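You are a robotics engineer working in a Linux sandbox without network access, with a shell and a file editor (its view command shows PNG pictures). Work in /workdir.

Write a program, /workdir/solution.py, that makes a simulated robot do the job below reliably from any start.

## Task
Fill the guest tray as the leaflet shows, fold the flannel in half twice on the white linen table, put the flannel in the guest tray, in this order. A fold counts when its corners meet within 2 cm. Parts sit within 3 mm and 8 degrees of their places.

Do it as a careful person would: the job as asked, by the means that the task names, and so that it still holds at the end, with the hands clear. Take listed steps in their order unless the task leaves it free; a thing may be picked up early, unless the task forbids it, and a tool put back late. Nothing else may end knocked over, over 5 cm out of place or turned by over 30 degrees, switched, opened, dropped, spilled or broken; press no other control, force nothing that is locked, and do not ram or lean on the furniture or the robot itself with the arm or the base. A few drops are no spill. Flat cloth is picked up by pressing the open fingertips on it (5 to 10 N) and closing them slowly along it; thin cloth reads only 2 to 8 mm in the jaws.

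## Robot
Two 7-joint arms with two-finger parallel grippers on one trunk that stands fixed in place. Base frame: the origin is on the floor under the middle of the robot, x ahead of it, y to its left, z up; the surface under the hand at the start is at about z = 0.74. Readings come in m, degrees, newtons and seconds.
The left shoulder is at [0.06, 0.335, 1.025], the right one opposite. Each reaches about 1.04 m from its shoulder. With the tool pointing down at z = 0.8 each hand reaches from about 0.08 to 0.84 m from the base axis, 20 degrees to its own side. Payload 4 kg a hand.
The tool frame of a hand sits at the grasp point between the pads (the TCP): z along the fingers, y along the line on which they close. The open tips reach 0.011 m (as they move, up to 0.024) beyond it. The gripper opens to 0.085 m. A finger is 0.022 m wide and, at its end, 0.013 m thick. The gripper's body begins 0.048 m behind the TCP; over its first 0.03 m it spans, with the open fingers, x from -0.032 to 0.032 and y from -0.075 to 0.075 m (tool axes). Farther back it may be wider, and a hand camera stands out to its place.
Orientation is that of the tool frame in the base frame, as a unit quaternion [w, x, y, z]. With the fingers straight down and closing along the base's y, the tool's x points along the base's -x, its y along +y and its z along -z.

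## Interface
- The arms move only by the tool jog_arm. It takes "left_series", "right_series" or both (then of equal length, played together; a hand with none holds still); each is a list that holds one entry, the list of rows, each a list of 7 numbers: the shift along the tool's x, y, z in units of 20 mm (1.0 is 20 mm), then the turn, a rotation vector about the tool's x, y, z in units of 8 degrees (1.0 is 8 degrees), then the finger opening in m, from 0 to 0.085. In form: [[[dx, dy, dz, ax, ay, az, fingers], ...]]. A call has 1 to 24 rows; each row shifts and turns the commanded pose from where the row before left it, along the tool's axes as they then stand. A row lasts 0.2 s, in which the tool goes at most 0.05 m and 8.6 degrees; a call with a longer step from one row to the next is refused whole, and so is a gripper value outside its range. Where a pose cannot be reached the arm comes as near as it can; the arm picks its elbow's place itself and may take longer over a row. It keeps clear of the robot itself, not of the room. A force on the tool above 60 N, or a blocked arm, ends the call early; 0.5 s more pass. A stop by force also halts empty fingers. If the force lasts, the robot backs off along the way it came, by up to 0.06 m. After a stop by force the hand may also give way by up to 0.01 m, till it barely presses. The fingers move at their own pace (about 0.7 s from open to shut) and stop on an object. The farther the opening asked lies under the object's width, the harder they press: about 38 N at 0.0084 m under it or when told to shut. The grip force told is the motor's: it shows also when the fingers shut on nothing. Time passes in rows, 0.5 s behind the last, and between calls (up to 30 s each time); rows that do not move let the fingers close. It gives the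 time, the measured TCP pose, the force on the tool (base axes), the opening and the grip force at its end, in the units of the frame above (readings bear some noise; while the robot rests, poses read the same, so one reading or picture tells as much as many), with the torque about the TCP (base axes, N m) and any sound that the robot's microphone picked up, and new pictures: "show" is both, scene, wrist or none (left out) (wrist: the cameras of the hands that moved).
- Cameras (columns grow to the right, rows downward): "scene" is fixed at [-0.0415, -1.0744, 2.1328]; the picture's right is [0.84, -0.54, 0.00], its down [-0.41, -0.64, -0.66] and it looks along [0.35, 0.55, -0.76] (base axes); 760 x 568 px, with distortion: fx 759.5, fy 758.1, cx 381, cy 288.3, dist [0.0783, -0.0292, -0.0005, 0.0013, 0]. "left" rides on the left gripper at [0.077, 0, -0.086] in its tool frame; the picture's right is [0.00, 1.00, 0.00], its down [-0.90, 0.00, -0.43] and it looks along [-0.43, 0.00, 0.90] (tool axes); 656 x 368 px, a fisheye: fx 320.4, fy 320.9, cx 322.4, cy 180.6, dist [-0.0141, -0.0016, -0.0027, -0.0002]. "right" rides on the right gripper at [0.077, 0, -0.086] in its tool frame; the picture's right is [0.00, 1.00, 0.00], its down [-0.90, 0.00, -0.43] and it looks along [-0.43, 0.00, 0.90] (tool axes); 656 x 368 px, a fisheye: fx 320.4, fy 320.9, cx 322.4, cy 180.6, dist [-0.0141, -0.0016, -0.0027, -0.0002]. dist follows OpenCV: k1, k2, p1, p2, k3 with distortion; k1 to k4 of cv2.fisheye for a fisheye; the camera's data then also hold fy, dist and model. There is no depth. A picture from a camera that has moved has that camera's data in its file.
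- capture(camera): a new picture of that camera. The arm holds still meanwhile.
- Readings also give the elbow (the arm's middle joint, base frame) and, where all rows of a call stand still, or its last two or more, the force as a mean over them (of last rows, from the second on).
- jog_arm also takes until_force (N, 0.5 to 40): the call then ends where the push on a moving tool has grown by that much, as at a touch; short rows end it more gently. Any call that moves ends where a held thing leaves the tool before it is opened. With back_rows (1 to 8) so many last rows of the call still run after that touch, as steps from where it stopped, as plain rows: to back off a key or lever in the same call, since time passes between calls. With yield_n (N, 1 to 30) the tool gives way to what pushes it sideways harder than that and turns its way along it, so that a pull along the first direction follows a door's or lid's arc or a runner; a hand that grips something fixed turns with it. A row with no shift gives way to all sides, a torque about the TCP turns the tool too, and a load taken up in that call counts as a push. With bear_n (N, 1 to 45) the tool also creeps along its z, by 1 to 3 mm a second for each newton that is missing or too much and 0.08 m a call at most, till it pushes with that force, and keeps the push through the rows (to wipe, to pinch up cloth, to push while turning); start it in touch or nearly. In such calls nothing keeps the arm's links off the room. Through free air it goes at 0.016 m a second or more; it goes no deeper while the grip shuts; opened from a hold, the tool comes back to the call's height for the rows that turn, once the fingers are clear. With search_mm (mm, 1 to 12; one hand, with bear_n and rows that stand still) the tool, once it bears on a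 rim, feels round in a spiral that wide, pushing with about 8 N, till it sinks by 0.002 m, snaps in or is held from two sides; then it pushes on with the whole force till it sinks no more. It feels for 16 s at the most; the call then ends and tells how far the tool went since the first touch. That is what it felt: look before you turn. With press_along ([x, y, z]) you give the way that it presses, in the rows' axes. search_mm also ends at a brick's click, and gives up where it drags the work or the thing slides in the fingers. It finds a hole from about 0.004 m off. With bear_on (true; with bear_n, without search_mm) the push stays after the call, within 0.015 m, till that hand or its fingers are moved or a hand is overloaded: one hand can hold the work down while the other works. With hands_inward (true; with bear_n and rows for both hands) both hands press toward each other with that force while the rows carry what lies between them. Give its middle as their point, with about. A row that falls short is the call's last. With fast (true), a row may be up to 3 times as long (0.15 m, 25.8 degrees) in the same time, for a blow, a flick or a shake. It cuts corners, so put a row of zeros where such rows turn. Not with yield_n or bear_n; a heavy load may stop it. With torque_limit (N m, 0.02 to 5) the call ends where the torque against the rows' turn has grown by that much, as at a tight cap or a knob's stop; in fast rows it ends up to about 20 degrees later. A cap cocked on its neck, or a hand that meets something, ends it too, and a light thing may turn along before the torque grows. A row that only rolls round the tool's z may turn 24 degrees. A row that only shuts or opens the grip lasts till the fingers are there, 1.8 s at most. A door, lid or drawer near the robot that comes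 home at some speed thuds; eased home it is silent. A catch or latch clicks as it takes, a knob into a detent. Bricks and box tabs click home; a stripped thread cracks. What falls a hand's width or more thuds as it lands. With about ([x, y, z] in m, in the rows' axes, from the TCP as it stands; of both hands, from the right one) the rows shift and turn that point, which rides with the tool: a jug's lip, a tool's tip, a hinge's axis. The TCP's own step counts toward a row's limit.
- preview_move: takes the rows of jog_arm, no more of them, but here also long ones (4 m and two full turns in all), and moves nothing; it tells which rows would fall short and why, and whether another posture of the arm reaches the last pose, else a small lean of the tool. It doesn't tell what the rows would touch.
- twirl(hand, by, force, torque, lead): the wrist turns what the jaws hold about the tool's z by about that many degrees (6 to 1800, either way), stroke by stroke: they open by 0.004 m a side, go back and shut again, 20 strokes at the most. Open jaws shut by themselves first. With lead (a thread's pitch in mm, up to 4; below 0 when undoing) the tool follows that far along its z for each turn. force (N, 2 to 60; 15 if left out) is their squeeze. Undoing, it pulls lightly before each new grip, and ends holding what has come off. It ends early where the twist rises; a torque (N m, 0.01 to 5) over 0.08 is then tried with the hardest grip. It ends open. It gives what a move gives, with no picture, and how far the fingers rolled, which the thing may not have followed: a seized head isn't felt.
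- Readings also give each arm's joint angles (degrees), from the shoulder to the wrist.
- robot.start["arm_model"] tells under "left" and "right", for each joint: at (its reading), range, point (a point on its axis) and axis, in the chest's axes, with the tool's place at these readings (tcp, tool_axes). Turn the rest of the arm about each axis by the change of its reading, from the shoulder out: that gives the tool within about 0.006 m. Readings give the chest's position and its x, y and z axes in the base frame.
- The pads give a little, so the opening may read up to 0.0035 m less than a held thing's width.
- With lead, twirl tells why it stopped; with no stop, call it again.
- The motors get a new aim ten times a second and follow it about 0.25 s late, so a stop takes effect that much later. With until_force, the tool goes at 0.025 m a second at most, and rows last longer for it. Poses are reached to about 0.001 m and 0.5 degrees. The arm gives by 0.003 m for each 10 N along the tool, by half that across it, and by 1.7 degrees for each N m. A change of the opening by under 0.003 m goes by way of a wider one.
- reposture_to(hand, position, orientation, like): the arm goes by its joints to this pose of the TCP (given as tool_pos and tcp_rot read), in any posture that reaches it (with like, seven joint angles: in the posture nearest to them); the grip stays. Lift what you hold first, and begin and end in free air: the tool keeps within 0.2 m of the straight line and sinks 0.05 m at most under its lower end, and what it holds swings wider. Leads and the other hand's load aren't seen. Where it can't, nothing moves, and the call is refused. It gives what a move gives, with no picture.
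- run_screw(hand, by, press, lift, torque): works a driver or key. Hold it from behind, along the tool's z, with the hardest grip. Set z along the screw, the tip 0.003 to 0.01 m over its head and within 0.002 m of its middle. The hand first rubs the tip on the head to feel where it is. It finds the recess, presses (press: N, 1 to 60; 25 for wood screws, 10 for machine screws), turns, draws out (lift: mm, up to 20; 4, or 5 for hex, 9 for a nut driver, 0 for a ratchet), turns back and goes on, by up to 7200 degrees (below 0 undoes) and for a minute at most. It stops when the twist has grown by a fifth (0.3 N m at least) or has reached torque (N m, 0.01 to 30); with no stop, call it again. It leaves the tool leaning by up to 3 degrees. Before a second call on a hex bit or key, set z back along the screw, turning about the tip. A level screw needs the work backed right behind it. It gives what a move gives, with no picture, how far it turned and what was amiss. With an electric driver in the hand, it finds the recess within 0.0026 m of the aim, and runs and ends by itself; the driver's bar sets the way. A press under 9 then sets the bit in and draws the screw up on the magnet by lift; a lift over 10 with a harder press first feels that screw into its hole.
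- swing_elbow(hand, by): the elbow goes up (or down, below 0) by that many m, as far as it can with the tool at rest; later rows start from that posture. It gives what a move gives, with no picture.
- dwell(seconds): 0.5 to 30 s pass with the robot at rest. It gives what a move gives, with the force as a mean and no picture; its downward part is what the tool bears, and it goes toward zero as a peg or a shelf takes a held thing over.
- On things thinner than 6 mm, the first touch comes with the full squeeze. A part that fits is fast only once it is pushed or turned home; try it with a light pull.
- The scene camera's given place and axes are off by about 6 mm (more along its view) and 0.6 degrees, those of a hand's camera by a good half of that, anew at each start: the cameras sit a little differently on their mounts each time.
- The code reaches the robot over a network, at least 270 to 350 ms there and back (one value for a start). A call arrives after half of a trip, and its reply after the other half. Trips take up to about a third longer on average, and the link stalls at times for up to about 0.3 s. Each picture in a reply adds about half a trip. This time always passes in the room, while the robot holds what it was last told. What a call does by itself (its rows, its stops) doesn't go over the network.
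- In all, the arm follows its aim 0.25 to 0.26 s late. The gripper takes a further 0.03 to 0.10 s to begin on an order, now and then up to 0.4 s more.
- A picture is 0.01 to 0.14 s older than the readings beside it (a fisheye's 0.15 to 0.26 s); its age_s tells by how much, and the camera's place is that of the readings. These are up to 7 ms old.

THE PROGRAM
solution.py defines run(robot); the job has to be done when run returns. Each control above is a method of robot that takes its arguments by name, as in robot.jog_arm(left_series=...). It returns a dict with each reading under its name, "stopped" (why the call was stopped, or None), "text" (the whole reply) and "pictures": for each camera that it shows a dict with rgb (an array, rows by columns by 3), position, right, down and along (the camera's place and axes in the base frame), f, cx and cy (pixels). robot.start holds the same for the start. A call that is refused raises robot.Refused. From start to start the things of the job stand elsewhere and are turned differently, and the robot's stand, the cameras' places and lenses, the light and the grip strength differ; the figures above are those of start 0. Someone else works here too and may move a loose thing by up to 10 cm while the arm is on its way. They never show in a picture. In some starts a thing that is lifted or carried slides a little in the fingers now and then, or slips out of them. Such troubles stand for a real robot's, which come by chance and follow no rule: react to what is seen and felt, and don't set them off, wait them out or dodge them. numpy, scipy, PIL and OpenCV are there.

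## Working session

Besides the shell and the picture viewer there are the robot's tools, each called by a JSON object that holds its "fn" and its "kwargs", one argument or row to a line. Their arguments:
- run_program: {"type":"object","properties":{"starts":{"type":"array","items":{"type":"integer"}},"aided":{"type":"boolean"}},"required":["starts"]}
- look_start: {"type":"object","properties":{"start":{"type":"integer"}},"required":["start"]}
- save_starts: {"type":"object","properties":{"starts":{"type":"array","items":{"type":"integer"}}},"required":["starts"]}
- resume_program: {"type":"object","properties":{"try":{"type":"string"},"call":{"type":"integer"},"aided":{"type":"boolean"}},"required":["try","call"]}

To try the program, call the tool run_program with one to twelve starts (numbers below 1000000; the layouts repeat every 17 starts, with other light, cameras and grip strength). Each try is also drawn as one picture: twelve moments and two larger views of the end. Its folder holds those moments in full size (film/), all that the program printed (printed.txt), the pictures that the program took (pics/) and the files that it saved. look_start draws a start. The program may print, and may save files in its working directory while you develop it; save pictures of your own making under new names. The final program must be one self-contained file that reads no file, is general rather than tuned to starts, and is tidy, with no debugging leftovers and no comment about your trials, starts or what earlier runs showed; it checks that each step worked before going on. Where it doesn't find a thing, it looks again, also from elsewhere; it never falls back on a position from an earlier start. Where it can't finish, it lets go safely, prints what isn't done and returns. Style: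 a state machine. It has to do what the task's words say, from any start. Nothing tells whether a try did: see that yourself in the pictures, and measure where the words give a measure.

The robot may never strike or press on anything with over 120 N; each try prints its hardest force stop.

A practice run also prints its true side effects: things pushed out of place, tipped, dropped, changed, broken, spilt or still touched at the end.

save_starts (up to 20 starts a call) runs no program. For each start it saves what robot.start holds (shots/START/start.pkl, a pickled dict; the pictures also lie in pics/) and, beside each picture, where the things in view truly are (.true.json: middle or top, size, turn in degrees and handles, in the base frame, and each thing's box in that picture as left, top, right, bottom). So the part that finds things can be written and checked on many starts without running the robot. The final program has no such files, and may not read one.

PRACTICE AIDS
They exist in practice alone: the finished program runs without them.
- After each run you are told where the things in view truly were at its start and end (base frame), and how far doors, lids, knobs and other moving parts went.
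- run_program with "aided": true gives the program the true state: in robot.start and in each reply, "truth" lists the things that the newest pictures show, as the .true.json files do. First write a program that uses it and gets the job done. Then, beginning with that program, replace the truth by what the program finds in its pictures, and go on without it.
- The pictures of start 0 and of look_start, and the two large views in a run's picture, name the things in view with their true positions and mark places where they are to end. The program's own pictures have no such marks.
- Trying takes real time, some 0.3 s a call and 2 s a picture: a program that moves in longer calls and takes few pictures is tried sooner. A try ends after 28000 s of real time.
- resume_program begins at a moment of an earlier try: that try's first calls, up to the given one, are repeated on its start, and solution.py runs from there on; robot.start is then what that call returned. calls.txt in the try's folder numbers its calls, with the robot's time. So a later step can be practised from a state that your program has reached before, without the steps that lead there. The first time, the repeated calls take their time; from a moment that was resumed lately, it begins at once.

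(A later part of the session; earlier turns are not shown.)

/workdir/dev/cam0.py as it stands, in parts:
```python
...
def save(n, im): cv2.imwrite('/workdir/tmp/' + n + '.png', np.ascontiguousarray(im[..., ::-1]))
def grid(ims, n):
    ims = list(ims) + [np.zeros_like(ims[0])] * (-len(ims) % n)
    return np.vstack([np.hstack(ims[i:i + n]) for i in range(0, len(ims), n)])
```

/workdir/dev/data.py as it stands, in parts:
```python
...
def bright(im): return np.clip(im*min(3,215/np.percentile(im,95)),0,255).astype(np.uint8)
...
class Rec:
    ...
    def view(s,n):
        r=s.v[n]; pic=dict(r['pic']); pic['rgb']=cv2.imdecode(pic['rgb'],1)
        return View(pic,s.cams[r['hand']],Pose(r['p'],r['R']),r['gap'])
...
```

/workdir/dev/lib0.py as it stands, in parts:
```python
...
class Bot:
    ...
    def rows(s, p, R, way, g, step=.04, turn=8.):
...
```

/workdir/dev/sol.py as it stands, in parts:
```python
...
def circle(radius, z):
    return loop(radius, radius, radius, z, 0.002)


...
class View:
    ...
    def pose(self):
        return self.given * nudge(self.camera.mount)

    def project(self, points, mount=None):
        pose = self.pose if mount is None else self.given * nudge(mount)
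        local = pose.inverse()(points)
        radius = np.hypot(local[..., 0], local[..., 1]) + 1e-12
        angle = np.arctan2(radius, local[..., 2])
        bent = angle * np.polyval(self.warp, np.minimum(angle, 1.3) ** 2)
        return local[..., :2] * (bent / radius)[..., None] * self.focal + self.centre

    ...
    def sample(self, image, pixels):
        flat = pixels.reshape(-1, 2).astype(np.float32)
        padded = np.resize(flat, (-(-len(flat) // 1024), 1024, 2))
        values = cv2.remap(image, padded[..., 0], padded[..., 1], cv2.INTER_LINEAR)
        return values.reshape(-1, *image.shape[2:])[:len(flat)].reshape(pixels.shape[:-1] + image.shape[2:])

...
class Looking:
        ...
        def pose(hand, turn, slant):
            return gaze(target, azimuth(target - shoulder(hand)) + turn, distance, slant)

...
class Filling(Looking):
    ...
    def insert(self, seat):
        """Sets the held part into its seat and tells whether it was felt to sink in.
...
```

```bash
cd /workdir; cat dev/p2_plan.py; cat dev/p5_cloth.py
```

```text
# ---------------------------------------------------------------------------
# The arms and the hands
# ---------------------------------------------------------------------------

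UPPER_ARM, FOREARM, WRIST_TO_TCP = 0.421, 0.314, 0.3095
CAMERA = np.array([0.077, 0.0, -0.086])
CAMERA_AXIS = unit(np.array([-0.43, 0.0, 0.903]))
WIDE = 0.085
PAD_HALF, FINGER = 0.011, 0.013       # a fingertip's half width and its thickness


def shoulder(hand):
    return np.array([0.06, 0.335 * SIDE[hand], 1.025])


def posture(hand, tool):
    """The joint angles with the elbow up, and the wrist's distance from the shoulder."""
    mirror = np.diag([1.0, -SIDE[hand], 1.0])
    wrist = mirror @ (tool.p - WRIST_TO_TCP * tool.R[:, 2] - shoulder(hand))
    span = np.linalg.norm(wrist)
    bend = np.arccos(np.clip((span ** 2 - UPPER_ARM ** 2 - FOREARM ** 2) / (2 * UPPER_ARM * FOREARM), -1, 1))
    lift = np.arccos(wrist[2] / span) - np.arctan2(FOREARM * np.sin(bend), UPPER_ARM + FOREARM * np.cos(bend))
    q1, q2, q4 = azimuth(wrist), np.degrees(lift), np.degrees(bend)
    rest = (rot("z", q1) @ rot("y", q2 + q4)).T @ mirror @ tool.R @ mirror @ rot("z", 180)
    q5 = wrap(-azimuth(rest[:, 2]), 180)
    rest = rot("z", q5) @ rest
    q6 = np.degrees(np.arctan2(rest[0, 2], rest[2, 2]))
    q7 = -azimuth((rot("y", -q6) @ rest)[:, 0])
    return np.array([q1, q2, 0.0, q4, q5, q6, q7]), span


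def strain(hand, tool):
    """How awkward a tool pose is for the arm: near 0 when easy, infinite when out of reach."""
    q, span = posture(hand, tool)
    roll = abs(q[6]) if abs(q[5]) > 30 else abs(wrap(q[4] + q[6]))
    if not 0.28 < span < 0.725 or abs(q[5]) > 110 or roll > 150 or abs(q[0]) > 85:
        return np.inf
    excess = np.array([(span - 0.70) / 0.02, (0.34 - span) / 0.06, (abs(q[5]) - 95) / 15,
                       (15 - abs(q[5])) / 25, (roll - 100) / 40, (abs(q[4]) - 50) / 50])
    return float(np.sum(np.maximum(excess, 0) ** 2) + 0.1 * (roll / 100) ** 2)


def cramp(hand, tool):
    """A further price for poses in which the arm is drawn in or its wrist is nearly straight."""
    q, span = posture(hand, tool)
    return max(0.0, (0.45 - span) / 0.05) ** 2 + min(4.0, max(0.0, (30 - q[5]) / 20) ** 2)


def tip_reach(opening):
    """How far the fingertips reach beyond the TCP."""
    return np.sqrt(0.0575 ** 2 - (opening / 2 - 0.0055) ** 2) - 0.033


def hand_boxes(opening):
    """The hand as boxes (x, y and z ranges) in the tool's frame."""
    y, tip = opening / 2, tip_reach(opening)
    finger = [((-PAD_HALF, PAD_HALF), (y, y + 0.013), (tip - 0.04, tip)),
              ((-0.016, 0.016), (y, y + 0.029), (tip - 0.057, tip - 0.04)),
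              ((-0.014, 0.014), (0.055, 0.073), (-0.09, -0.032))]
    mirrored = [(xs, (-ys[1], -ys[0]), zs) for xs, ys, zs in finger]
    return finger + mirrored + [((-0.02, 0.02), (-0.05, 0.05), (-0.068, -0.046)),
                                ((-0.032, 0.032), (-0.04, 0.04), (-0.095, -0.068)),
                                ((-0.053, -0.028), (-0.018, 0.018), (-0.112, -0.075)),
                                ((0.058, 0.094), (-0.016, 0.016), (-0.11, -0.076)),
                                ((0.03, 0.079), (-0.048, 0.048), (-0.153, -0.133)),
                                ((-0.038, 0.038), (-0.038, 0.038), (-0.2, -0.095))]


@cache
def hand_points(opening):
    """Points all over the hand's surface."""
    points = []
    for box in hand_boxes(opening):
        spacing = 0.012 if box[2][1] > -0.06 else 0.024
        ticks = [np.linspace(low, high, int(np.ceil((high - low) / spacing - 0.1)) + 1) for low, high in box]
        points += [point for point in product(*ticks) if any(c in ends for c, ends in zip(point, box))]
    return np.array(points)


def facing_of(tool):
    """The azimuth of the hand's camera side, whatever the tilt."""
    return azimuth(tool.R[:, 1]) + 90


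def sweep(hand, start, goal, wrist_roll=None):
    """Poses from start to goal that turn the way round which the last joint allows."""
    def bearing(tool):
        return azimuth(tool.p - WRIST_TO_TCP * tool.R[:, 2] - shoulder(hand))

    first, last = (wrap(facing_of(tool) - bearing(tool)) for tool in (start, goal))
    if wrist_roll is not None and abs(first) > 110 and first * wrist_roll * SIDE[hand] > 0:
        first -= 360 * np.sign(first)
    turn = last - first + wrap(bearing(goal) - bearing(start))
    rest = Rotation.from_matrix((rot("z", turn) @ start.R).T @ goal.R).as_rotvec()
    count = int(max(abs(turn) / 30, np.linalg.norm(goal.p - start.p) / 0.12, np.linalg.norm(rest) / 0.5)) + 1
    return [Pose(start.p + s * (goal.p - start.p),
                 rot("z", s * turn) @ start.R @ Rotation.from_rotvec(s * rest).as_matrix())
            for s in np.arange(1, count + 1) / count]


# ---------------------------------------------------------------------------
# Planning a carry
# ---------------------------------------------------------------------------

TILTS = (0, 15, 25, 35, 45, 55)
CRUISE = TABLE + 0.115        # the hand and its load pass over everything at this height
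PICK_PLAY, PLACE_PLAY = 0.018, 0.007   # how much wider than the part the fingers open
BITE = 0.006                  # how far the fingertips reach beyond where they hold something low

Carry = namedtuple("Carry", "price hand width pick place goal")


def first_of(option):
    return option[0]


def distance_to_side(prism, points):
    """The distance of points, given in the prism's frame, from its outer side (below 0 inside)."""
    over = np.abs(points[..., :2]) - [prism.half_x - prism.corner, prism.half_y - prism.corner]
    return np.linalg.norm(np.maximum(over, 0), axis=-1) + np.minimum(over.max(-1), 0) - prism.corner


def distance_to(prism, points):
    side = distance_to_side(prism, points)
    if prism.wall:
        side = np.abs(side + prism.wall / 2) - prism.wall / 2
    beyond = np.abs(points[..., 2] - prism.top / 2) - prism.top / 2
    return np.hypot(np.maximum(side, 0), np.maximum(beyond, 0)) + np.minimum(np.maximum(side, beyond), 0)


class Clutter:
    """What stands on the table, as the hand has to see it."""

    def __init__(self, table_edge):
        self.table_edge = table_edge
        self.items = []

    def add(self, pose, prisms, slack=0.0):
        """`slack` tells how much nearer than usual the hand may come."""
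        self.items += [(pose, prism, slack) for prism in prisms]

    def clearance(self, points, target):
        """The least distance from each set of points (..., n, 3) to anything."""
        height = points[..., 2] - TABLE
        foot = max(self.table_edge + LEAFLET_FOOT, target[0] + 0.055)
        least = np.minimum(height + 0.008, 0.87 * (foot + LEAFLET_SLOPE * height - points[..., 0]))
        for pose, prism, slack in self.items:
            if np.linalg.norm((pose.p - target)[:2]) < 0.25 + max(prism[:2]):
                least = np.minimum(least, distance_to(prism, pose.inverse()(points)) + slack)
        return least.min(-1)


def grasp(grip, facing, tilt):
    """The tool's pose in the part's frame."""
    R = pointing(facing, tilt)
    bite = 0.011 if grip.low > 0.02 else BITE
    height = grip.low + bite * np.cos(np.radians(tilt)) + PAD_HALF * np.sin(np.radians(tilt))
    return Pose(np.array([*grip.xy, height]) - (tip_reach(grip.width) - bite) * R[:, 2], R)


def aloft(tool, part, pose):
    """The tool lifted till the part, which it holds at `pose`, is at cruising height."""
    return tool.raised(CRUISE - part.foot(pose))


def grasp_prices(hand, part, pose, tools, opening, clutter):
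    """The price of each tool pose for taking the part at `pose`, or leaving it there."""
    prices = np.array([max(strain(hand, tool), strain(hand, aloft(tool, part, pose))) for tool in tools])
    usable = np.flatnonzero(np.isfinite(prices))
    if len(usable):
        shape = hand_points(min(WIDE, opening))
        points = np.array([tools[i](shape) for i in usable])
        room = clutter.clearance(points, pose.p)
        inside = np.min([distance_to(prism, pose.inverse()(points)).min(-1) for prism in part.prisms], axis=0)
        prices[usable] += np.where((room < 0.003) | (inside < 0.001), np.inf,
                                   (np.maximum(0.013 - room, 0) / 0.006) ** 2)
    return prices


def cheapest(carries, part, source):
    """The cheapest of the carries in which the arm also gets from one end to the other."""
    for carry in sorted(carries, key=first_of):
        way = sweep(carry.hand, aloft(carry.pick, part, source), aloft(carry.place, part, carry.goal))
        if np.isfinite(carry.price) and all(np.isfinite(strain(carry.hand, tool)) for tool in way):
            return carry
    return None


def plan_carry(hands, part, source, goals, clutter):
    """The cheapest way to bring a standing part from `source` to one of the poses `goals`."""
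    carries = []
    for hand, grip, tilt in product(hands, part.grips, TILTS):
        holds = [grasp(grip, facing, tilt) for facing in grip.facings or range(0, 360, 10)]
        picks = [source * hold for hold in holds]
        pick_prices = grasp_prices(hand, part, source, picks, grip.width + PICK_PLAY, clutter)
        for goal in goals if np.isfinite(pick_prices).any() else ():
            places = [goal.raised(part.drop) * hold for hold in holds]
            place_prices = grasp_prices(hand, part, goal, places, grip.width + PLACE_PLAY, clutter)
            pairs = ([(i, i) for i in range(len(holds))] if grip.facings else
                     product(np.argsort(pick_prices)[:4], np.argsort(place_prices)[:4]))
            for i, j in pairs:
                turn = abs(wrap(facing_of(picks[i]) - facing_of(places[j])))
                carries.append(Carry(grip.price + tilt / 50 + turn / 400 + pick_prices[i] + place_prices[j],
                                     hand, grip.width, picks[i], places[j], Pose(goal.p, places[j].R @ holds[i].R.T)))
    return cheapest(carries, part, source)


def fallen_grasps(part):
    """Tool poses that close across the middle of a fallen part, level or nearly, with the widths that they hold."""
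    pose, up = part.pose, part.pose.R[2]
    around = (0, 90, 180, 270) if part.oblong else azimuth(up) + np.array([0, 70, 90, 110, 180, 250, 270, 290])
    for axis in [heading(angle) for angle in around] + [UP, -UP]:
        extent, closing = part.cloud @ axis, pose.R @ axis
        if abs(closing[2]) > 0.35 or np.ptp(extent) > WIDE - 0.005:
            continue
        middle = pose(part.middle + ((extent.min() + extent.max()) / 2 - part.middle @ axis) * axis)
        for tilt in range(-40, 71, 10):
            R = pointing(azimuth(closing) + 90, tilt, -np.degrees(np.arcsin(closing[2])))
            tool = Pose(middle - (tip_reach(np.ptp(extent)) - BITE) * R[:, 2], R)
            lowest = tool(hand_points(min(WIDE, np.ptp(extent) + PLACE_PLAY)))[:, 2].min()
            yield tool.raised(np.clip(part.foot(pose) + 0.003 - lowest, 0.0, 0.005)), np.ptp(extent)


def plan_turn(hands, part, angle, stops, clutter):
    """The cheapest way to turn a fallen part upwards by `angle` and leave it at one of the points `stops`.

    A part that is left lying gets its top to the right, from where it is easy to set up.
    """
    source, carries = part.pose, []
    for hand, (pick, width), sense in product(hands, fallen_grasps(part), (-1, 1) if angle else (0,)):
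        turn = Rotation.from_rotvec(sense * angle * heading(facing_of(pick) + 90), degrees=True).as_matrix()
        turned, hold = Pose(R=turn @ source.R), source.inverse() * pick
        if turned.lean > source.lean - angle + 15 or (turn @ pick.R)[2, 2] > -0.3:
            continue
        pick_price = grasp_prices(hand, part, source, [pick], width + PICK_PLAY, clutter)[0] + cramp(hand, pick)
        for stop, yaw in product(stops, range(-180, 180, 45)) if np.isfinite(pick_price) else ():
            goal = part.resting(stop, rot("z", yaw) @ turned.R, stop[2] - TABLE)
            place = goal * hold
            price = grasp_prices(hand, part, goal, [place], width + PLACE_PLAY, clutter)[0] + cramp(hand, place)
            price += abs(yaw) / 400 + 3 * abs(pick.R[2, 1]) + 3 * (goal.lean > 80) * (1 + goal.R[1, 2])
            carries.append(Carry(pick_price + price, hand, width, pick, place, goal))
    return cheapest(carries, part, source)


# ---------------------------------------------------------------------------
# Planning the hands' poses at the flannel
# ---------------------------------------------------------------------------

# How the fingers take the flannel: their opening, how far the inner one is from the edge, how much higher
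# it stands than the outer one, the most that the hand leans for that, and the push.
Pinch = namedtuple("Pinch", "opening bite step lean force")
HEM = Pinch(0.04, 0.02, 0.0035, 7, 7)         # one layer at its edge
FIRM = Pinch(0.045, 0.03, 0.0026, 6, 8)       # the same, deeper in the jaws
PLEAT = Pinch(0.03, 0.05, 0.0, 0, 6)          # the top layer alone
END = Pinch(0.064, 0.055, 0.0064, 10, 10)     # two layers at their edge
BACK = Pinch(0.07, 0.045, 0.013, 20, 10)      # four layers at their crease
PLEATS = [PLEAT, Pinch(0.04, 0.06, 0.0, 0, 8), Pinch(0.05, 0.07, 0.0, 0, 9)]

Stance = namedtuple("Stance", "price tool tilt")


def pose_prices(hand, tools, clutter, opening):
    """What each tool pose costs in strain and in nearness to things."""
    prices = np.array([strain(hand, tool) for tool in tools])
    usable = np.flatnonzero(np.isfinite(prices))
    if len(usable):
        points = np.array([tools[i](hand_points(opening)) for i in usable])
        points[..., 2] = np.maximum(points[..., 2], TABLE + 0.015)
        prices[usable] += (np.maximum(0.02 - clutter.clearance(points, tools[0].p), 0) / 0.01) ** 2
    return prices


def leaning(xy, height, towards, lean, facing, tilt):
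    """A tool pose that closes along the azimuth `towards`, the fingertips trailing the hand by the angle `lean`.

    The camera faces to the left or right of that way (`facing` is 90 or -90).
    """
    R = rot("z", towards) @ rot("y", lean) @ pointing(facing, tilt)
    return Pose(on_table(xy, height) - tip_reach(0.0) * R[:, 2], R)


def hem_stance(hand, xy, height, inward, width, clutter, pitches=range(0, 35, 5)):
    """The easiest pose for a hand that holds a hem, facing the other hand `width` away, its price and its tilt."""
    tilts = [tilt for tilt in range(0, 55, 5) if tilt == 50 or width / 2 > heading(tilt) @ (0.094, -0.1, 0) + 0.017]
    stances = list(product(tilts, pitches))
    tools = [leaning(xy, height, inward, -pitch, -90 * SIDE[hand], tilt) for tilt, pitch in stances]
    prices = pose_prices(hand, tools, clutter, 0.04) + [(abs(tilt - 20) + pitch) / 20 for tilt, pitch in stances]
    best = np.argmin(prices)
    return Stance(prices[best], tools[best], stances[best][0])


def pinching(pinch, edge, inward, facing, tilt):
    """The waypoints for a pinch at a point of the flannel's edge: the inner finger stays and the outer one comes to it."""
    return [(leaning(edge + (pinch.bite - gap / 2) * heading(inward)[:2], 0.0, inward,
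                     -min(pinch.lean, np.degrees(pinch.step / (gap + FINGER))), facing, tilt), gap)
            for gap in np.linspace(pinch.opening, 0, int(pinch.opening / 0.004) + 1)]


def away(towards):
    """The facing (90 or -90) at which a hand that works across the table has its camera away from the robot."""
    return -90 if heading(towards)[1] > 0 else 90


def drawing(way, origin, towards, facing, tilt, lean=0):
    """The waypoints for a way that gives the fingertips' distances from `origin`, their heights and the openings."""
    return [(leaning(origin + on * heading(towards)[:2], height, towards, lean, facing, tilt), opening)
            for on, height, opening in way]


def way_price(hand, way, clutter):
    """The price of the worst among a way's first, middle and last waypoints."""
    return max(pose_prices(hand, [tool], clutter, opening)[0] for tool, opening in (way[0], way[len(way) // 2], way[-1]))


# ---------------------------------------------------------------------------
# Seeing the flannel
# ---------------------------------------------------------------------------

FLANNEL, LAYER = 0.267, 0.0033
# The outline after each number of folds: its near, right, far and left side, their play, and how ragged it may be.
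OUTLINES = [((0.263, 0.263, 0.263, 0.263), 0.011, 0.012), ((0.266, 0.13, 0.269, 0.13), (0.014, 0.009, 0.014, 0.009), 0.012),
            ((0.139, 0.138, 0.148, 0.138), 0.016, 0.017)]
HEM_INSET = 0.018             # the fingers take a hem this far from its corners


def flannel_outline(views, region, others, height):
    """The flannel's outline on the plane at `height`, anticlockwise; None if it isn't seen.

    `others` are clouds that are not part of it and may hide it.
    """
    sheet = Sheet(*region, 0.0015)
    least, hits = np.full(sheet.xy.shape[:2], np.inf), False
    for view in views:
        pixels = view.project(sheet.points(height))
        seen = view.sees(pixels, view.clear & (view.coloured("yellow") | ~view.silhouette(others, 2)))
        tones = view.sample(view.tones, pixels)
        least = np.where(seen, np.minimum(least, tones[..., 2] / (tones[..., 0] + 0.1)), least)
        hits = hits | seen & view.sees(pixels, view.coloured("yellow"))
    least[np.isinf(least)] = 0
    if np.sum(hits) * sheet.cell ** 2 < 0.004:
        return None
    mask = (least > 0.55 * np.median(least[hits])).astype(np.uint8)
    _, labels = cv2.connectedComponents(cv2.morphologyEx(mask, cv2.MORPH_OPEN, np.ones((3, 3), np.uint8)))
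    patch = labels == np.argmax(np.bincount(labels[hits], labels[hits] > 0))
    cells = max(cv2.findContours(patch.astype(np.uint8), cv2.RETR_EXTERNAL, cv2.CHAIN_APPROX_NONE)[0], key=len)[:, 0]
    line = sheet.xy[cells[:, 1], cells[:, 0]]
    return line if cv2.contourArea(line.astype(np.float32), oriented=True) > 0 else line[::-1]


def leftward(vector):
    """The unit vector a quarter turn to the left of a vector in the plane."""
    return unit(vector[..., ::-1] * [-1, 1])


def nearest_hem(outline):
    """The corners (right and left) at the ends of the stretch that looks most like a hem facing the robot."""
    back, ahead = (unit(np.roll(outline, shift, axis=0) - outline) for shift in (18, -18))
    angles = np.degrees(np.arccos(np.sum(back * ahead, axis=1)))
    hull = cv2.convexHull(outline.astype(np.float32), returnPoints=False)[:, 0]
    corners = [i for i in hull if angles[i] <= min(angles[j] for j in hull
                                                   if np.linalg.norm(outline[i] - outline[j]) < 0.03)]

    def price(right, left):
        chord = outline[right] - outline[left]
        stretch = np.roll(outline, -left, axis=0)[:(right - left) % len(outline) + 1]
        bulge = np.abs((stretch - outline[left]) @ leftward(chord)).max()
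        return ((max(angles[right], 90) + max(angles[left], 90)) / 40 + bulge / 0.02
                + abs(np.linalg.norm(chord) - FLANNEL) / 0.04 + (azimuth(leftward(chord)) / 50) ** 2)

    right, left = min(permutations(corners, 2), key=lambda pair: price(*pair))
    return {"right": outline[right], "left": outline[left]}


def hem_spot(outline, corner, along, inward, bite):
    """The point of a hem next to its corner at which a fingertip just inside of it is well on the flannel."""
    local = (outline - corner) @ np.array([along, inward]).T
    for inset in np.arange(HEM_INSET, 0.05, 0.002):
        offsets = local[np.abs(local[:, 0] - inset) < 0.004, 1]
        spot = corner + inset * along + np.median(offsets[offsets < offsets.min() + 0.008]) * inward
        pad = spot - PAD_HALF * along + (bite + 0.006) * inward
        if cv2.pointPolygonTest(outline.astype(np.float32), tuple(pad), True) > 0.004:
            break
    return spot


def within(outline, point, margin):
    """The place nearest to `point` that lies `margin` inside the outline, or as deep in it as any."""
    places = Sheet(outline.min(0), outline.max(0), 0.005).xy.reshape(-1, 2)
    depths = np.array([cv2.pointPolygonTest(outline.astype(np.float32), tuple(place), True) for place in places])
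    places = places[depths >= min(margin, depths.max())]
    return places[np.argmin(np.linalg.norm(places - point, axis=1))]


class Quad:
    """The four straight sides that fit an outline: near, right, far and left, as the robot sees them."""

    def __init__(self, outline):
        corners = cv2.boxPoints(cv2.minAreaRect(outline.astype(np.float32))).astype(float)
        corners = corners[np.argsort([azimuth(corner - corners.mean(0)) for corner in corners])]
        corners = np.roll(corners, -np.argmin((corners + np.roll(corners, -1, axis=0))[:, 0]), axis=0)
        for _ in range(3):
            normals = leftward(np.roll(corners, -1, axis=0) - corners)
            side_of = np.argmin(np.abs(np.einsum("nsk,sk->ns", outline[:, None] - corners, normals)), axis=1)
            lines = [cv2.fitLine(np.vstack([outline[side_of == s], corners[s], corners[(s + 1) % 4]]).astype(np.float32)
                                 * 1000, cv2.DIST_HUBER, 0, 0.01, 0.01)[:, 0] for s in range(4)]
            lines = [np.cross([x / 1000, y / 1000, 1], [dx, dy, 0]) for dx, dy, x, y in lines]
            meetings = np.cross(np.roll(lines, 1, axis=0), lines)
            corners = meetings[:, :2] / meetings[:, 2:]
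        self.corners = corners          # near left, near right, far right, far left
        self.centre = corners.mean(0)
        self.sides = np.linalg.norm(np.roll(corners, -1, axis=0) - corners, axis=1)
        self.yaw = azimuth(corners[2] + corners[3] - corners[0] - corners[1])
        self.raggedness = max(abs(cv2.pointPolygonTest(corners.astype(np.float32), tuple(point), True))
                              for point in outline)

    def shows(self, folds):
        """Whether this is the outline of the flannel lying flat with so many neat folds."""
        sides, play, raggedness = OUTLINES[folds]
        return bool(np.all(np.abs(self.sides - sides) < play) and self.raggedness < raggedness)
```

```bash
cd /workdir; cat dev/x_try.py; cat dev/corner_show.py; cat dev/snap_show.py; cat dev/ortho_show.py; cat dev/brief.sh
```

```text
def counter():
    import fcntl
    with open('/workdir/tmp/variant.txt', 'r+') as f:
        fcntl.flock(f, fcntl.LOCK_EX); n = int(f.read()); f.seek(0); f.write(str(n + 1)); return n
def until(job, state, stop, most=14):
    for _ in range(most):
        if state in (stop, State.DONE): break
        try: state = getattr(job, state.name.lower())()
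        except Setback as e: job.free_hands(); state = State.ASSESS
    return state is stop
def side_peek(job, target, facing, tag, slants=(35, 45, 55)):
    opts = [(strain(h, gaze(target, facing + t, .2, s)) + abs(t) / 50 + abs(s - 55) / 30, h, facing + t, s) for h in SIDE for t in (-60, -30, 0, 30, 60) for s in slants]
    _, h, f, s = min(opts); job.park(OTHER[h]); CUR['state'] = tag
    try: job.look_from({h: gaze(target, f, .2, s)}); REC[-1]['peek'] = target
    except Setback as e: L(tag, e)
def snap(job, tag, *hands):
    job.arms.follow({h: [job.arms.tool(h)] for h in hands}, look=True); CUR['state'] = tag
    return [job.arms.view(h) for h in hands]
import sys; sys.path.insert(0,'/workdir/dev')
from data import *
# usage: corner_show.py RUN ncols starts... : the open far corner in each top view, 10 mm grid; ticks
N=240; H=.03; rows=[]; run=sys.argv[1]; nc=int(sys.argv[2])
for st in sys.argv[3:]:
    R=Rec(run,st); side=1
    for n,r in enumerate(R.v):
        if 'target' not in r: continue
        v=R.view(n); t=np.array(r['target']); im=bright(v.rgb)
        if r['state']!='tray': side=np.sign(t[1]-r['tray'][0][1])
        a=np.linspace(.12,-.12,240); A,B=np.meshgrid(a,a,indexing='ij'); P=np.dstack([t[0]+A,t[1]+B,np.full_like(A,t[2])])
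        hue,sat,light=v.colours; px=v.project(P); h=v.sample(hue,px); s=v.sample(sat,px); l=v.sample(light,px)
        c=np.abs(A)+np.abs(B)<.04; m=(h>np.median(h[c])-5)&(h<100)&(s>.75*np.median(s[c]))
        m=cv2.morphologyEx(m.astype(np.uint8),cv2.MORPH_OPEN,np.ones((7,7),np.uint8)); _,lab=cv2.connectedComponents(m); m=lab==lab[120,120]
        k=np.argmax(np.where(m,A+side*B,-1)); cx,cy=P.reshape(-1,3)[k][:2]-[.008,side*.008]
        a=np.linspace(H,-H,N); A,B=np.meshgrid(a,a,indexing='ij')
        im=v.sample(im,v.project(np.dstack([cx+A,cy+side*B,np.full_like(A,t[2])])))
        im=im.astype(np.float32); im=np.clip(im+1.5*(im-cv2.GaussianBlur(im,(0,0),7)),0,255).astype(np.uint8)
        for g in range(0,N,40):
            for q in range(0,N,40): cv2.circle(im,(g,q),1,(255,0,0),-1)
        d=(np.array([cx,cy])-v.pose.p[:2])/(v.pose.p[2]-t[2])*.01   # where a point 10 mm lower truly is, relative to where it shows
        cv2.arrowedLine(im,(200,220),(int(200-side*d[1]*4000),int(220-d[0]*4000)),(0,0,255),1)
        cv2.putText(im,f'{st} {r["state"]}',(3,12),0,.45,(255,0,255),1); rows.append(im)
save('a',grid(rows,nc))
import sys; sys.path.insert(0,'/workdir/dev')
from data import *
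# usage: snap_show.py RUN ncols tags(comma) starts...
rows=[]; run=sys.argv[1]; nc=int(sys.argv[2]); tags=sys.argv[3].split(',')
for st in sys.argv[4:]:
    R=Rec(run,st)
    for n,r in enumerate(R.v):
        if r['state'] not in tags: continue
        im=bright(R.view(n).rgb)[:,108:548].astype(np.float32); im=np.clip(im+1.2*(im-cv2.GaussianBlur(im,(0,0),3)),0,255).astype(np.uint8)
        im=cv2.resize(im,None,fx=1400/nc/440,fy=1400/nc/440,interpolation=cv2.INTER_AREA)
        cv2.putText(im,f'{st} {r["state"]} {r["hand"][0]}',(3,12),0,.45,(255,0,255),1); rows.append(im)
save('a',grid(rows,nc))
import sys; sys.path.insert(0,'/workdir/dev')
from data import *
# usage: ortho_show.py RUN ncols tags height half starts... : snapshots laid on a plane round the fingertips, with the last outline
rows=[]; run=sys.argv[1]; nc=int(sys.argv[2]); tags=sys.argv[3].split(','); z=float(sys.argv[4]); H=float(sys.argv[5]); N=1400//nc
for st in sys.argv[6:]:
    R=Rec(run,st); last=None
    for n,r in enumerate(R.v):
        if r['state'] not in tags: continue
        last=r['flannel'] if len(r['flannel'])>9 else [q['flannel'] for q in R.v[:n] if q['flannel'] is not None and len(q['flannel'])>9][-1]
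        v=R.view(n); t=v.tool((0,0,.024)); q=Quad(last); tip=t.copy()
        if r['state'][-1]=='1' and r['state']!='pinched1': t=q.corners[3 if r['hand']=='left' else 2]
        if r['state'][-1]=='2' and r['state']!='pinched2': t=max(q.corners[2:],key=lambda c:abs(c[1]-r['tray'][0][1]))-[.02,0]
        a=np.linspace(H,-H,N); A,B=np.meshgrid(a,a,indexing='ij'); px=v.project(np.dstack([t[0]+A,t[1]+B,np.full_like(A,TABLE+z)]))
        im=v.sample(bright(v.rgb),px).astype(np.float32); im=np.clip(im+1.2*(im-cv2.GaussianBlur(im,(0,0),3)),0,255).astype(np.uint8)
        to=lambda p:(int((H-(p[1]-t[1]))/2/H*N),int((H-(p[0]-t[0]))/2/H*N))
        for p in last[::2]: cv2.circle(im,to(p),1,(255,0,0),-1)
        for p in q.corners: cv2.drawMarker(im,to(p),(0,0,255),cv2.MARKER_CROSS,8)
        cv2.drawMarker(im,to(tip),(0,255,0),cv2.MARKER_CROSS,8); cv2.line(im,(5,N-4),(5+int(.005/H*N),N-4),(0,0,255),2)
        cv2.putText(im,f'{st} {r["state"]} {r["hand"][0]}',(3,12),0,.45,(255,0,255),1); rows.append(im)
save('a',grid(rows,nc))
r=$1; shift
for s in "$@"; do echo -n "== $s: "; grep "quad\|pinch \|variant\|SETBACK\|FETCH\|UNFOLD\|sweep\|Error\|Setback" runs/${r}_start$s/log.txt | awk '{ if ($2=="pinch") printf "%s%s ", substr($3,1,1), $5; else if ($2=="quad") {gsub(/[\[\]]/,""); if ($3==0) printf "q0(a%s r%.0f) ", $17, $15; else printf "q%s(%.0f %.0f %.0f %.0f r%.0f) ", $3,$6,$7,$8,$9,$15} else if ($2=="sweep") printf "\n%s\n",$0; else if ($2=="UNFOLD"||$2=="FETCH") printf "\n  %s ",$2; else printf "%s %s %s %s %s %s | ", $2,$3,$4,$5,$6,$7 }'; echo; done
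```

```bash
cd /workdir; python3 dev/snap_show.py 056 4 table 95 114 116 106 110 112 113 97 99 102 107
```

```text
(no output)
```

View /workdir/tmp/a.png

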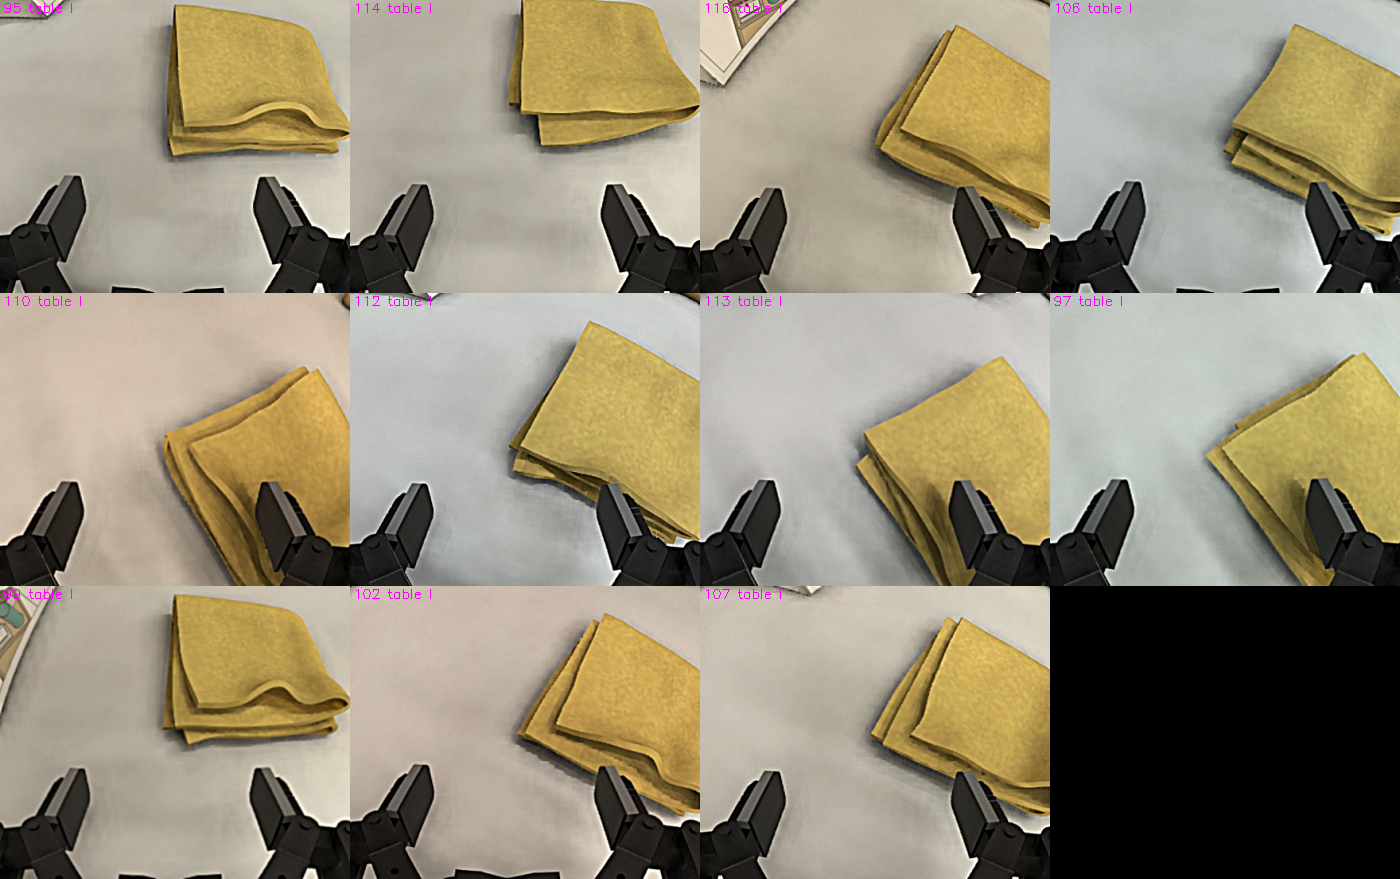

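```bash
cd /workdir; cat > dev/peek_show.py <<'E'
import sys; sys.path.insert(0,'/workdir/dev')
from data import *
# usage: peek_show.py RUN ncols tags starts... : the open far corner from the close peek, 10 mm grid (up = far side, left = away from the crease)
run=sys.argv[1]; nc=int(sys.argv[2]); tags=sys.argv[3].split(','); N=1400//nc; H=.035; rows=[]
for st in sys.argv[4:]:
    R=Rec(run,st)
    for n,r in enumerate(R.v):
        if r['state'] not in tags or 'corner' not in r: continue
        c,out=map(np.array,r['corner']); v=R.view(n); far=np.array([out[1],-out[0]]); far*=np.sign(far[0])
        c=c-np.r_[.012*(out+far),0]
        a=np.linspace(H,-H,N); A,B=np.meshgrid(a,a,indexing='ij'); P=c+A[...,None]*np.r_[far,0]+B[...,None]*np.r_[out,0]
        im=v.sample(bright(v.rgb),v.project(P)).astype(np.float32); im=np.clip(im+1.5*(im-cv2.GaussianBlur(im,(0,0),6)),0,255).astype(np.uint8)
        for g in np.arange(0,N,N/7):
            for q in np.arange(0,N,N/7): cv2.circle(im,(int(g),int(q)),1,(255,0,0),-1)
        d=(c[:2]-v.pose.p[:2])/(v.pose.p[2]-c[2])*.01
        cv2.arrowedLine(im,(N-40,N-20),(int(N-40-d@out*N/2/H),int(N-20-d@far*N/2/H)),(0,0,255),1)
        var=[l.split()[-1] for l in open(f'/workdir/runs/{run}_start{st}/log.txt') if 'variant' in l]
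        cv2.putText(im,f'{st} {r["state"]} {var[0] if var else ""}',(3,12),0,.45,(255,0,255),1); rows.append(im)
save('a',grid(rows,nc))
E
python3 dev/peek_show.py 056 4 table 95 114 116 106 110 112 113 97 99 102 107
```

```text
(no output)
```

View /workdir/tmp/a.png

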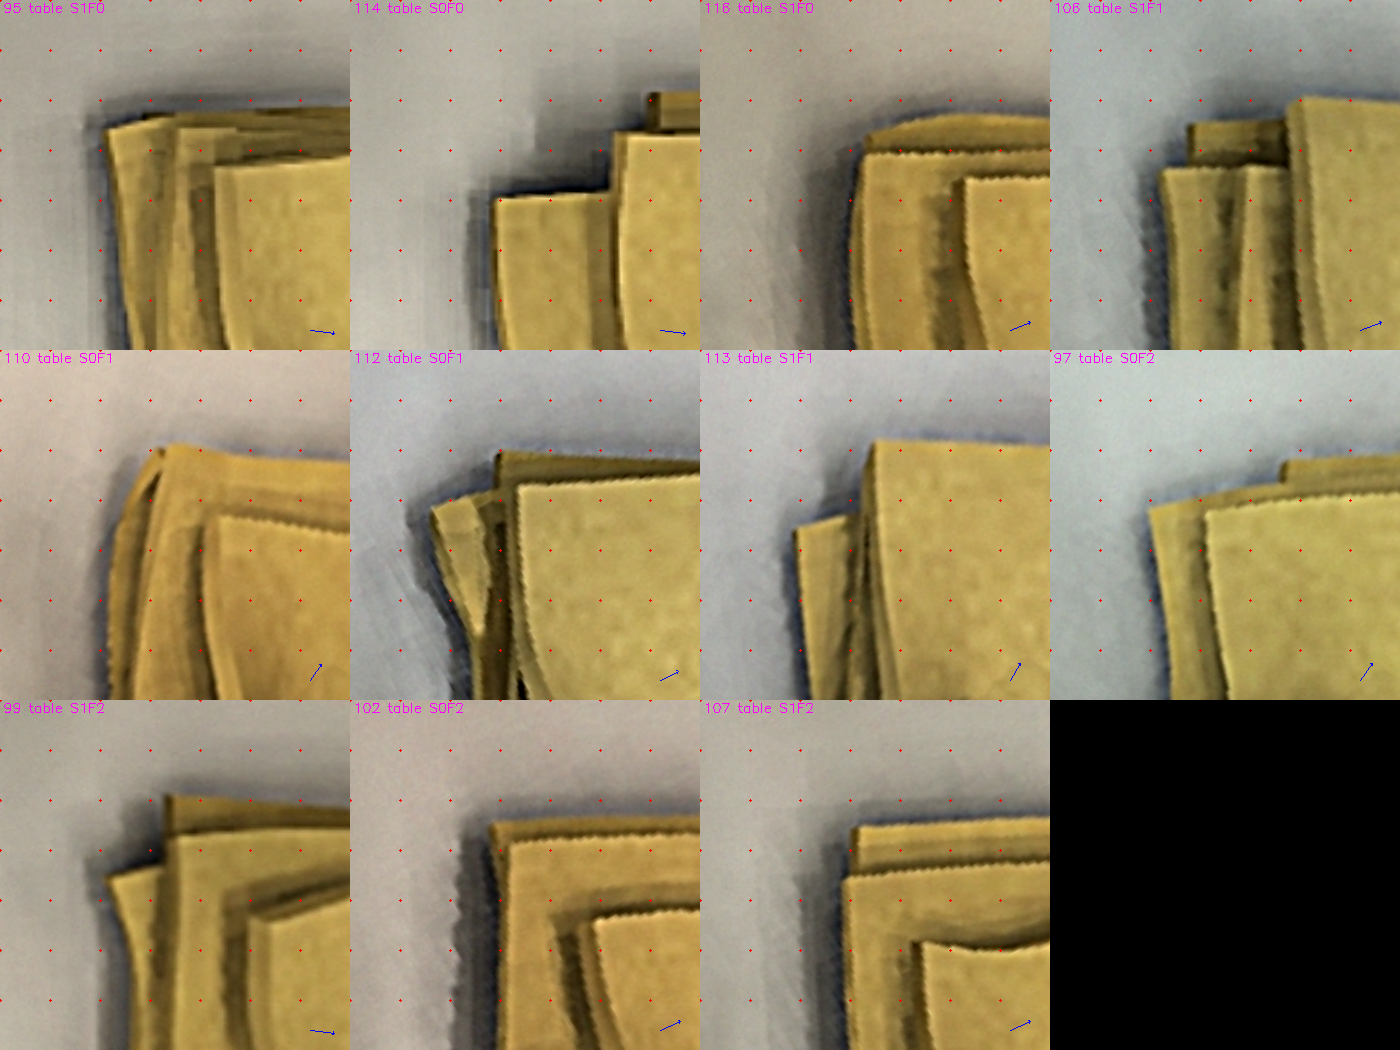

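```bash
cd /workdir; cat dev/fold1_show.py; cat dev/fold2_show.py; cat dev/data.py; python3 dev/fold1_show.py 056 4 95 114 116 106 110 112 113 97 99 102 107
```

```text
import sys; sys.path.insert(0,'/workdir/dev')
from data import *
# usage: fold1_show.py RUN ncols starts... : strip after fold 1 with the flat outline before it; outer end to the left
N=360; H=.17; rows=[]; run=sys.argv[1]; nc=int(sys.argv[2])
for st in sys.argv[3:]:
    R=Rec(run,st); flat=None
    for n,r in enumerate(R.v):
        if r['state']!='assess' or r['hand']!='left' or r['folds']==2 or n+1>=len(R.v): continue
        S=R.scene(n); vs=[R.view(n),R.view(n+1)]
        if not S.find_flannel(vs,LAYER*(1+r['folds'])): continue
        if r['folds']==0: flat=S.flannel; continue
        if flat is None: continue
        if n+2<len(R.v) and R.v[n+2]['state']=='assess' and R.v[n+2]['folds']==1: continue
        t=S.flannel.mean(0); side=np.sign(t[1]-r['tray'][0][1]); M=N*6//10
        A,B=np.meshgrid((M/2-np.arange(M))*2*H/N,(N/2-np.arange(N))*2*H/N,indexing='ij'); P=np.dstack([t[0]+A,t[1]+side*B,np.full_like(A,TABLE+.0066)])
        v=max(vs,key=lambda v:v.sees(v.project(P)).mean()); im=v.sample(bright(v.rgb),v.project(P))
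        im=im.astype(np.float32); im=np.clip(im+1.5*(im-cv2.GaussianBlur(im,(0,0),3)),0,255).astype(np.uint8)
        for p in flat[::4]: cv2.circle(im,(int(N/2-side*(p[1]-t[1])/2/H*N),int(M/2-(p[0]-t[0])/2/H*N)),1,(255,0,0),-1)
        cv2.line(im,(5,M-4),(5+int(.01/H*N),M-4),(0,0,255),2)
        cv2.putText(im,f'{st} {"L" if side>0 else "R"}',(3,12),0,.45,(255,0,255),1); rows.append(im); flat=None
save('a',grid(rows,nc))
import sys; sys.path.insert(0,'/workdir/dev')
from data import *
# usage: fold2_show.py RUN ncols starts... : first top view after fold 2 with the strip's outline before it; outer end to the left
N=340; H=.1; rows=[]; run=sys.argv[1]; nc=int(sys.argv[2])
for st in sys.argv[3:]:
    R=Rec(run,st); strip=None
    for n,r in enumerate(R.v):
        if r['folds']==1 and r['state']=='assess' and r['hand']=='left':
            S=R.scene(n)
            if S.find_flannel([R.view(n),R.view(n+1)],2*LAYER): strip=S.flannel
        if r['folds']==2 and 'target' in r and strip is not None:
            v=R.view(n); t=np.array(r['target']); side=np.sign(t[1]-r['tray'][0][1])
            a=np.linspace(H,-H,N); A,B=np.meshgrid(a,a,indexing='ij')
            im=v.sample(bright(v.rgb),v.project(np.dstack([t[0]+A,t[1]+side*B,np.full_like(A,t[2])])))
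            im=im.astype(np.float32); im=np.clip(im+1.5*(im-cv2.GaussianBlur(im,(0,0),4)),0,255).astype(np.uint8)
            for p in strip[::3]: cv2.circle(im,(int((H-side*(p[1]-t[1]))/2/H*N),int((H-(p[0]-t[0]))/2/H*N)),1,(255,0,0),-1)
            cv2.line(im,(5,N-4),(5+int(.01/H*N),N-4),(0,0,255),2)
            cv2.putText(im,f'{st} {"L" if side>0 else "R"}',(3,12),0,.45,(255,0,255),1); rows.append(im); strip=None
save('a',grid(rows,nc))
import sys,glob,pickle,time; sys.path.insert(0,'/workdir/dev')
from cam0 import truth, save, grid
from sol import *
NAMES={'green bottle':'small lotion bottle','blue bottle':'small conditioner bottle','orange bottle':'small shampoo bottle','jar':'cotton pad jar','lid':'jar lid','tumbler':'rinsing tumbler','dish':'guest soap dish','soap':'guest soap'}
def views(i, run='02[12]', cams=None):
    log=pickle.load(open(glob.glob(f'/workdir/runs/{run}_start{i}/views.pkl')[0],'rb'))
    cams=cams or {h:Camera() for h in SIDE}
    return {(e['tag'],e['hand'][0]):View(e['pic'],cams[e['hand']],Pose(e['p'],e['R']),e['gap']) for e in log},cams
def true_tray(i):
    t=truth(i%17)['guest tray']; return upright(t['centre'],t['yaw']+90)
def true_part(i,name):
    t=truth(i%17)[NAMES[name]]; return upright(t['centre'],t['yaw'])
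def bright(im): return np.clip(im*min(3,215/np.percentile(im,95)),0,255).astype(np.uint8)
def calibrated(i):
    p,R,cs=pickle.load(open('/workdir/tmp/calib.pkl','rb'))[i]; cams={h:Camera() for h in SIDE}
    for h in cams: cams[h].mount,cams[h].white=cs[h]
    return views(i,cams=cams)[0],cams,Pose(p,R)
def overlay(v,edges,pose,half=40,zoom=3,centre=None,reach=3,others=()):
    c=v.project(pose(edges[0].points.mean(0)) if centre is None else centre)
    im=cv2.resize(cv2.getRectSubPix(bright(v.rgb),(2*half,2*half),tuple(map(float,c))),None,fx=zoom,fy=zoom,interpolation=cv2.INTER_CUBIC)
    f=edge_points(v,edges,pose,v.silhouette(others,3),reach)
    if f:
        to=lambda q:tuple(np.round((q-c+half)*zoom-.5).astype(int).tolist())
        for q,a,ok in zip(v.project(pose(f[0])),f[2],f[3]):
            cv2.circle(im,to(q),1,(255,0,0),-1)
            if ok: cv2.circle(im,to(a),0,(0,255,0),-1)
    return im
class Rec:
    def __init__(s,run,start):
        s.dir=sorted(glob.glob(f'/workdir/runs/{run}*_start{start}'))[-1]; d=pickle.load(open(s.dir+'/rec.pkl','rb')); s.d=d; s.v=d['views']; s.edge=d['edge']
        s.cams={h:Camera() for h in SIDE}
        for h in SIDE: s.cams[h].mount,s.cams[h].white=d['cams'][h]
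    def view(s,n):
        r=s.v[n]; pic=dict(r['pic']); pic['rgb']=cv2.imdecode(pic['rgb'],1)
        return View(pic,s.cams[r['hand']],Pose(r['p'],r['R']),r['gap'])
    def scene(s,n):
        r=s.v[n]; S=Scene(); S.edge=s.edge; S.tray=r['tray'] and Pose(*r['tray'])
        for k,p in r['poses'].items(): S.parts[k].pose=p and Pose(*p)
        return S
def draw(v,sets,reach=3,text=''):
    im=bright(v.rgb).copy()
    for edges,pose,others in sets:
        f=edge_points(v,edges,pose,v.silhouette(others,3),reach)
        if f:
            for q,a,ok in zip(v.project(pose(f[0])),f[2],f[3]):
                cv2.circle(im,tuple(np.round(q).astype(int).tolist()),1,(0,255,0) if ok and np.linalg.norm(a-q)<1.3 else (255,0,0),-1)
    cv2.putText(im,text,(3,14),0,.5,(255,0,255),1); return im
def recal(R):
    for h in SIDE:
        vs=[R.view(n) for n in range(11) if R.v[n]['hand']==h]
        m=fit(vs,TRAY_EDGES,Pose(*R.v[12]['tray']),TURNING+[0,0,.002,0,0,0],(6,4,3,2,2),calibrate=True)
    return R
```

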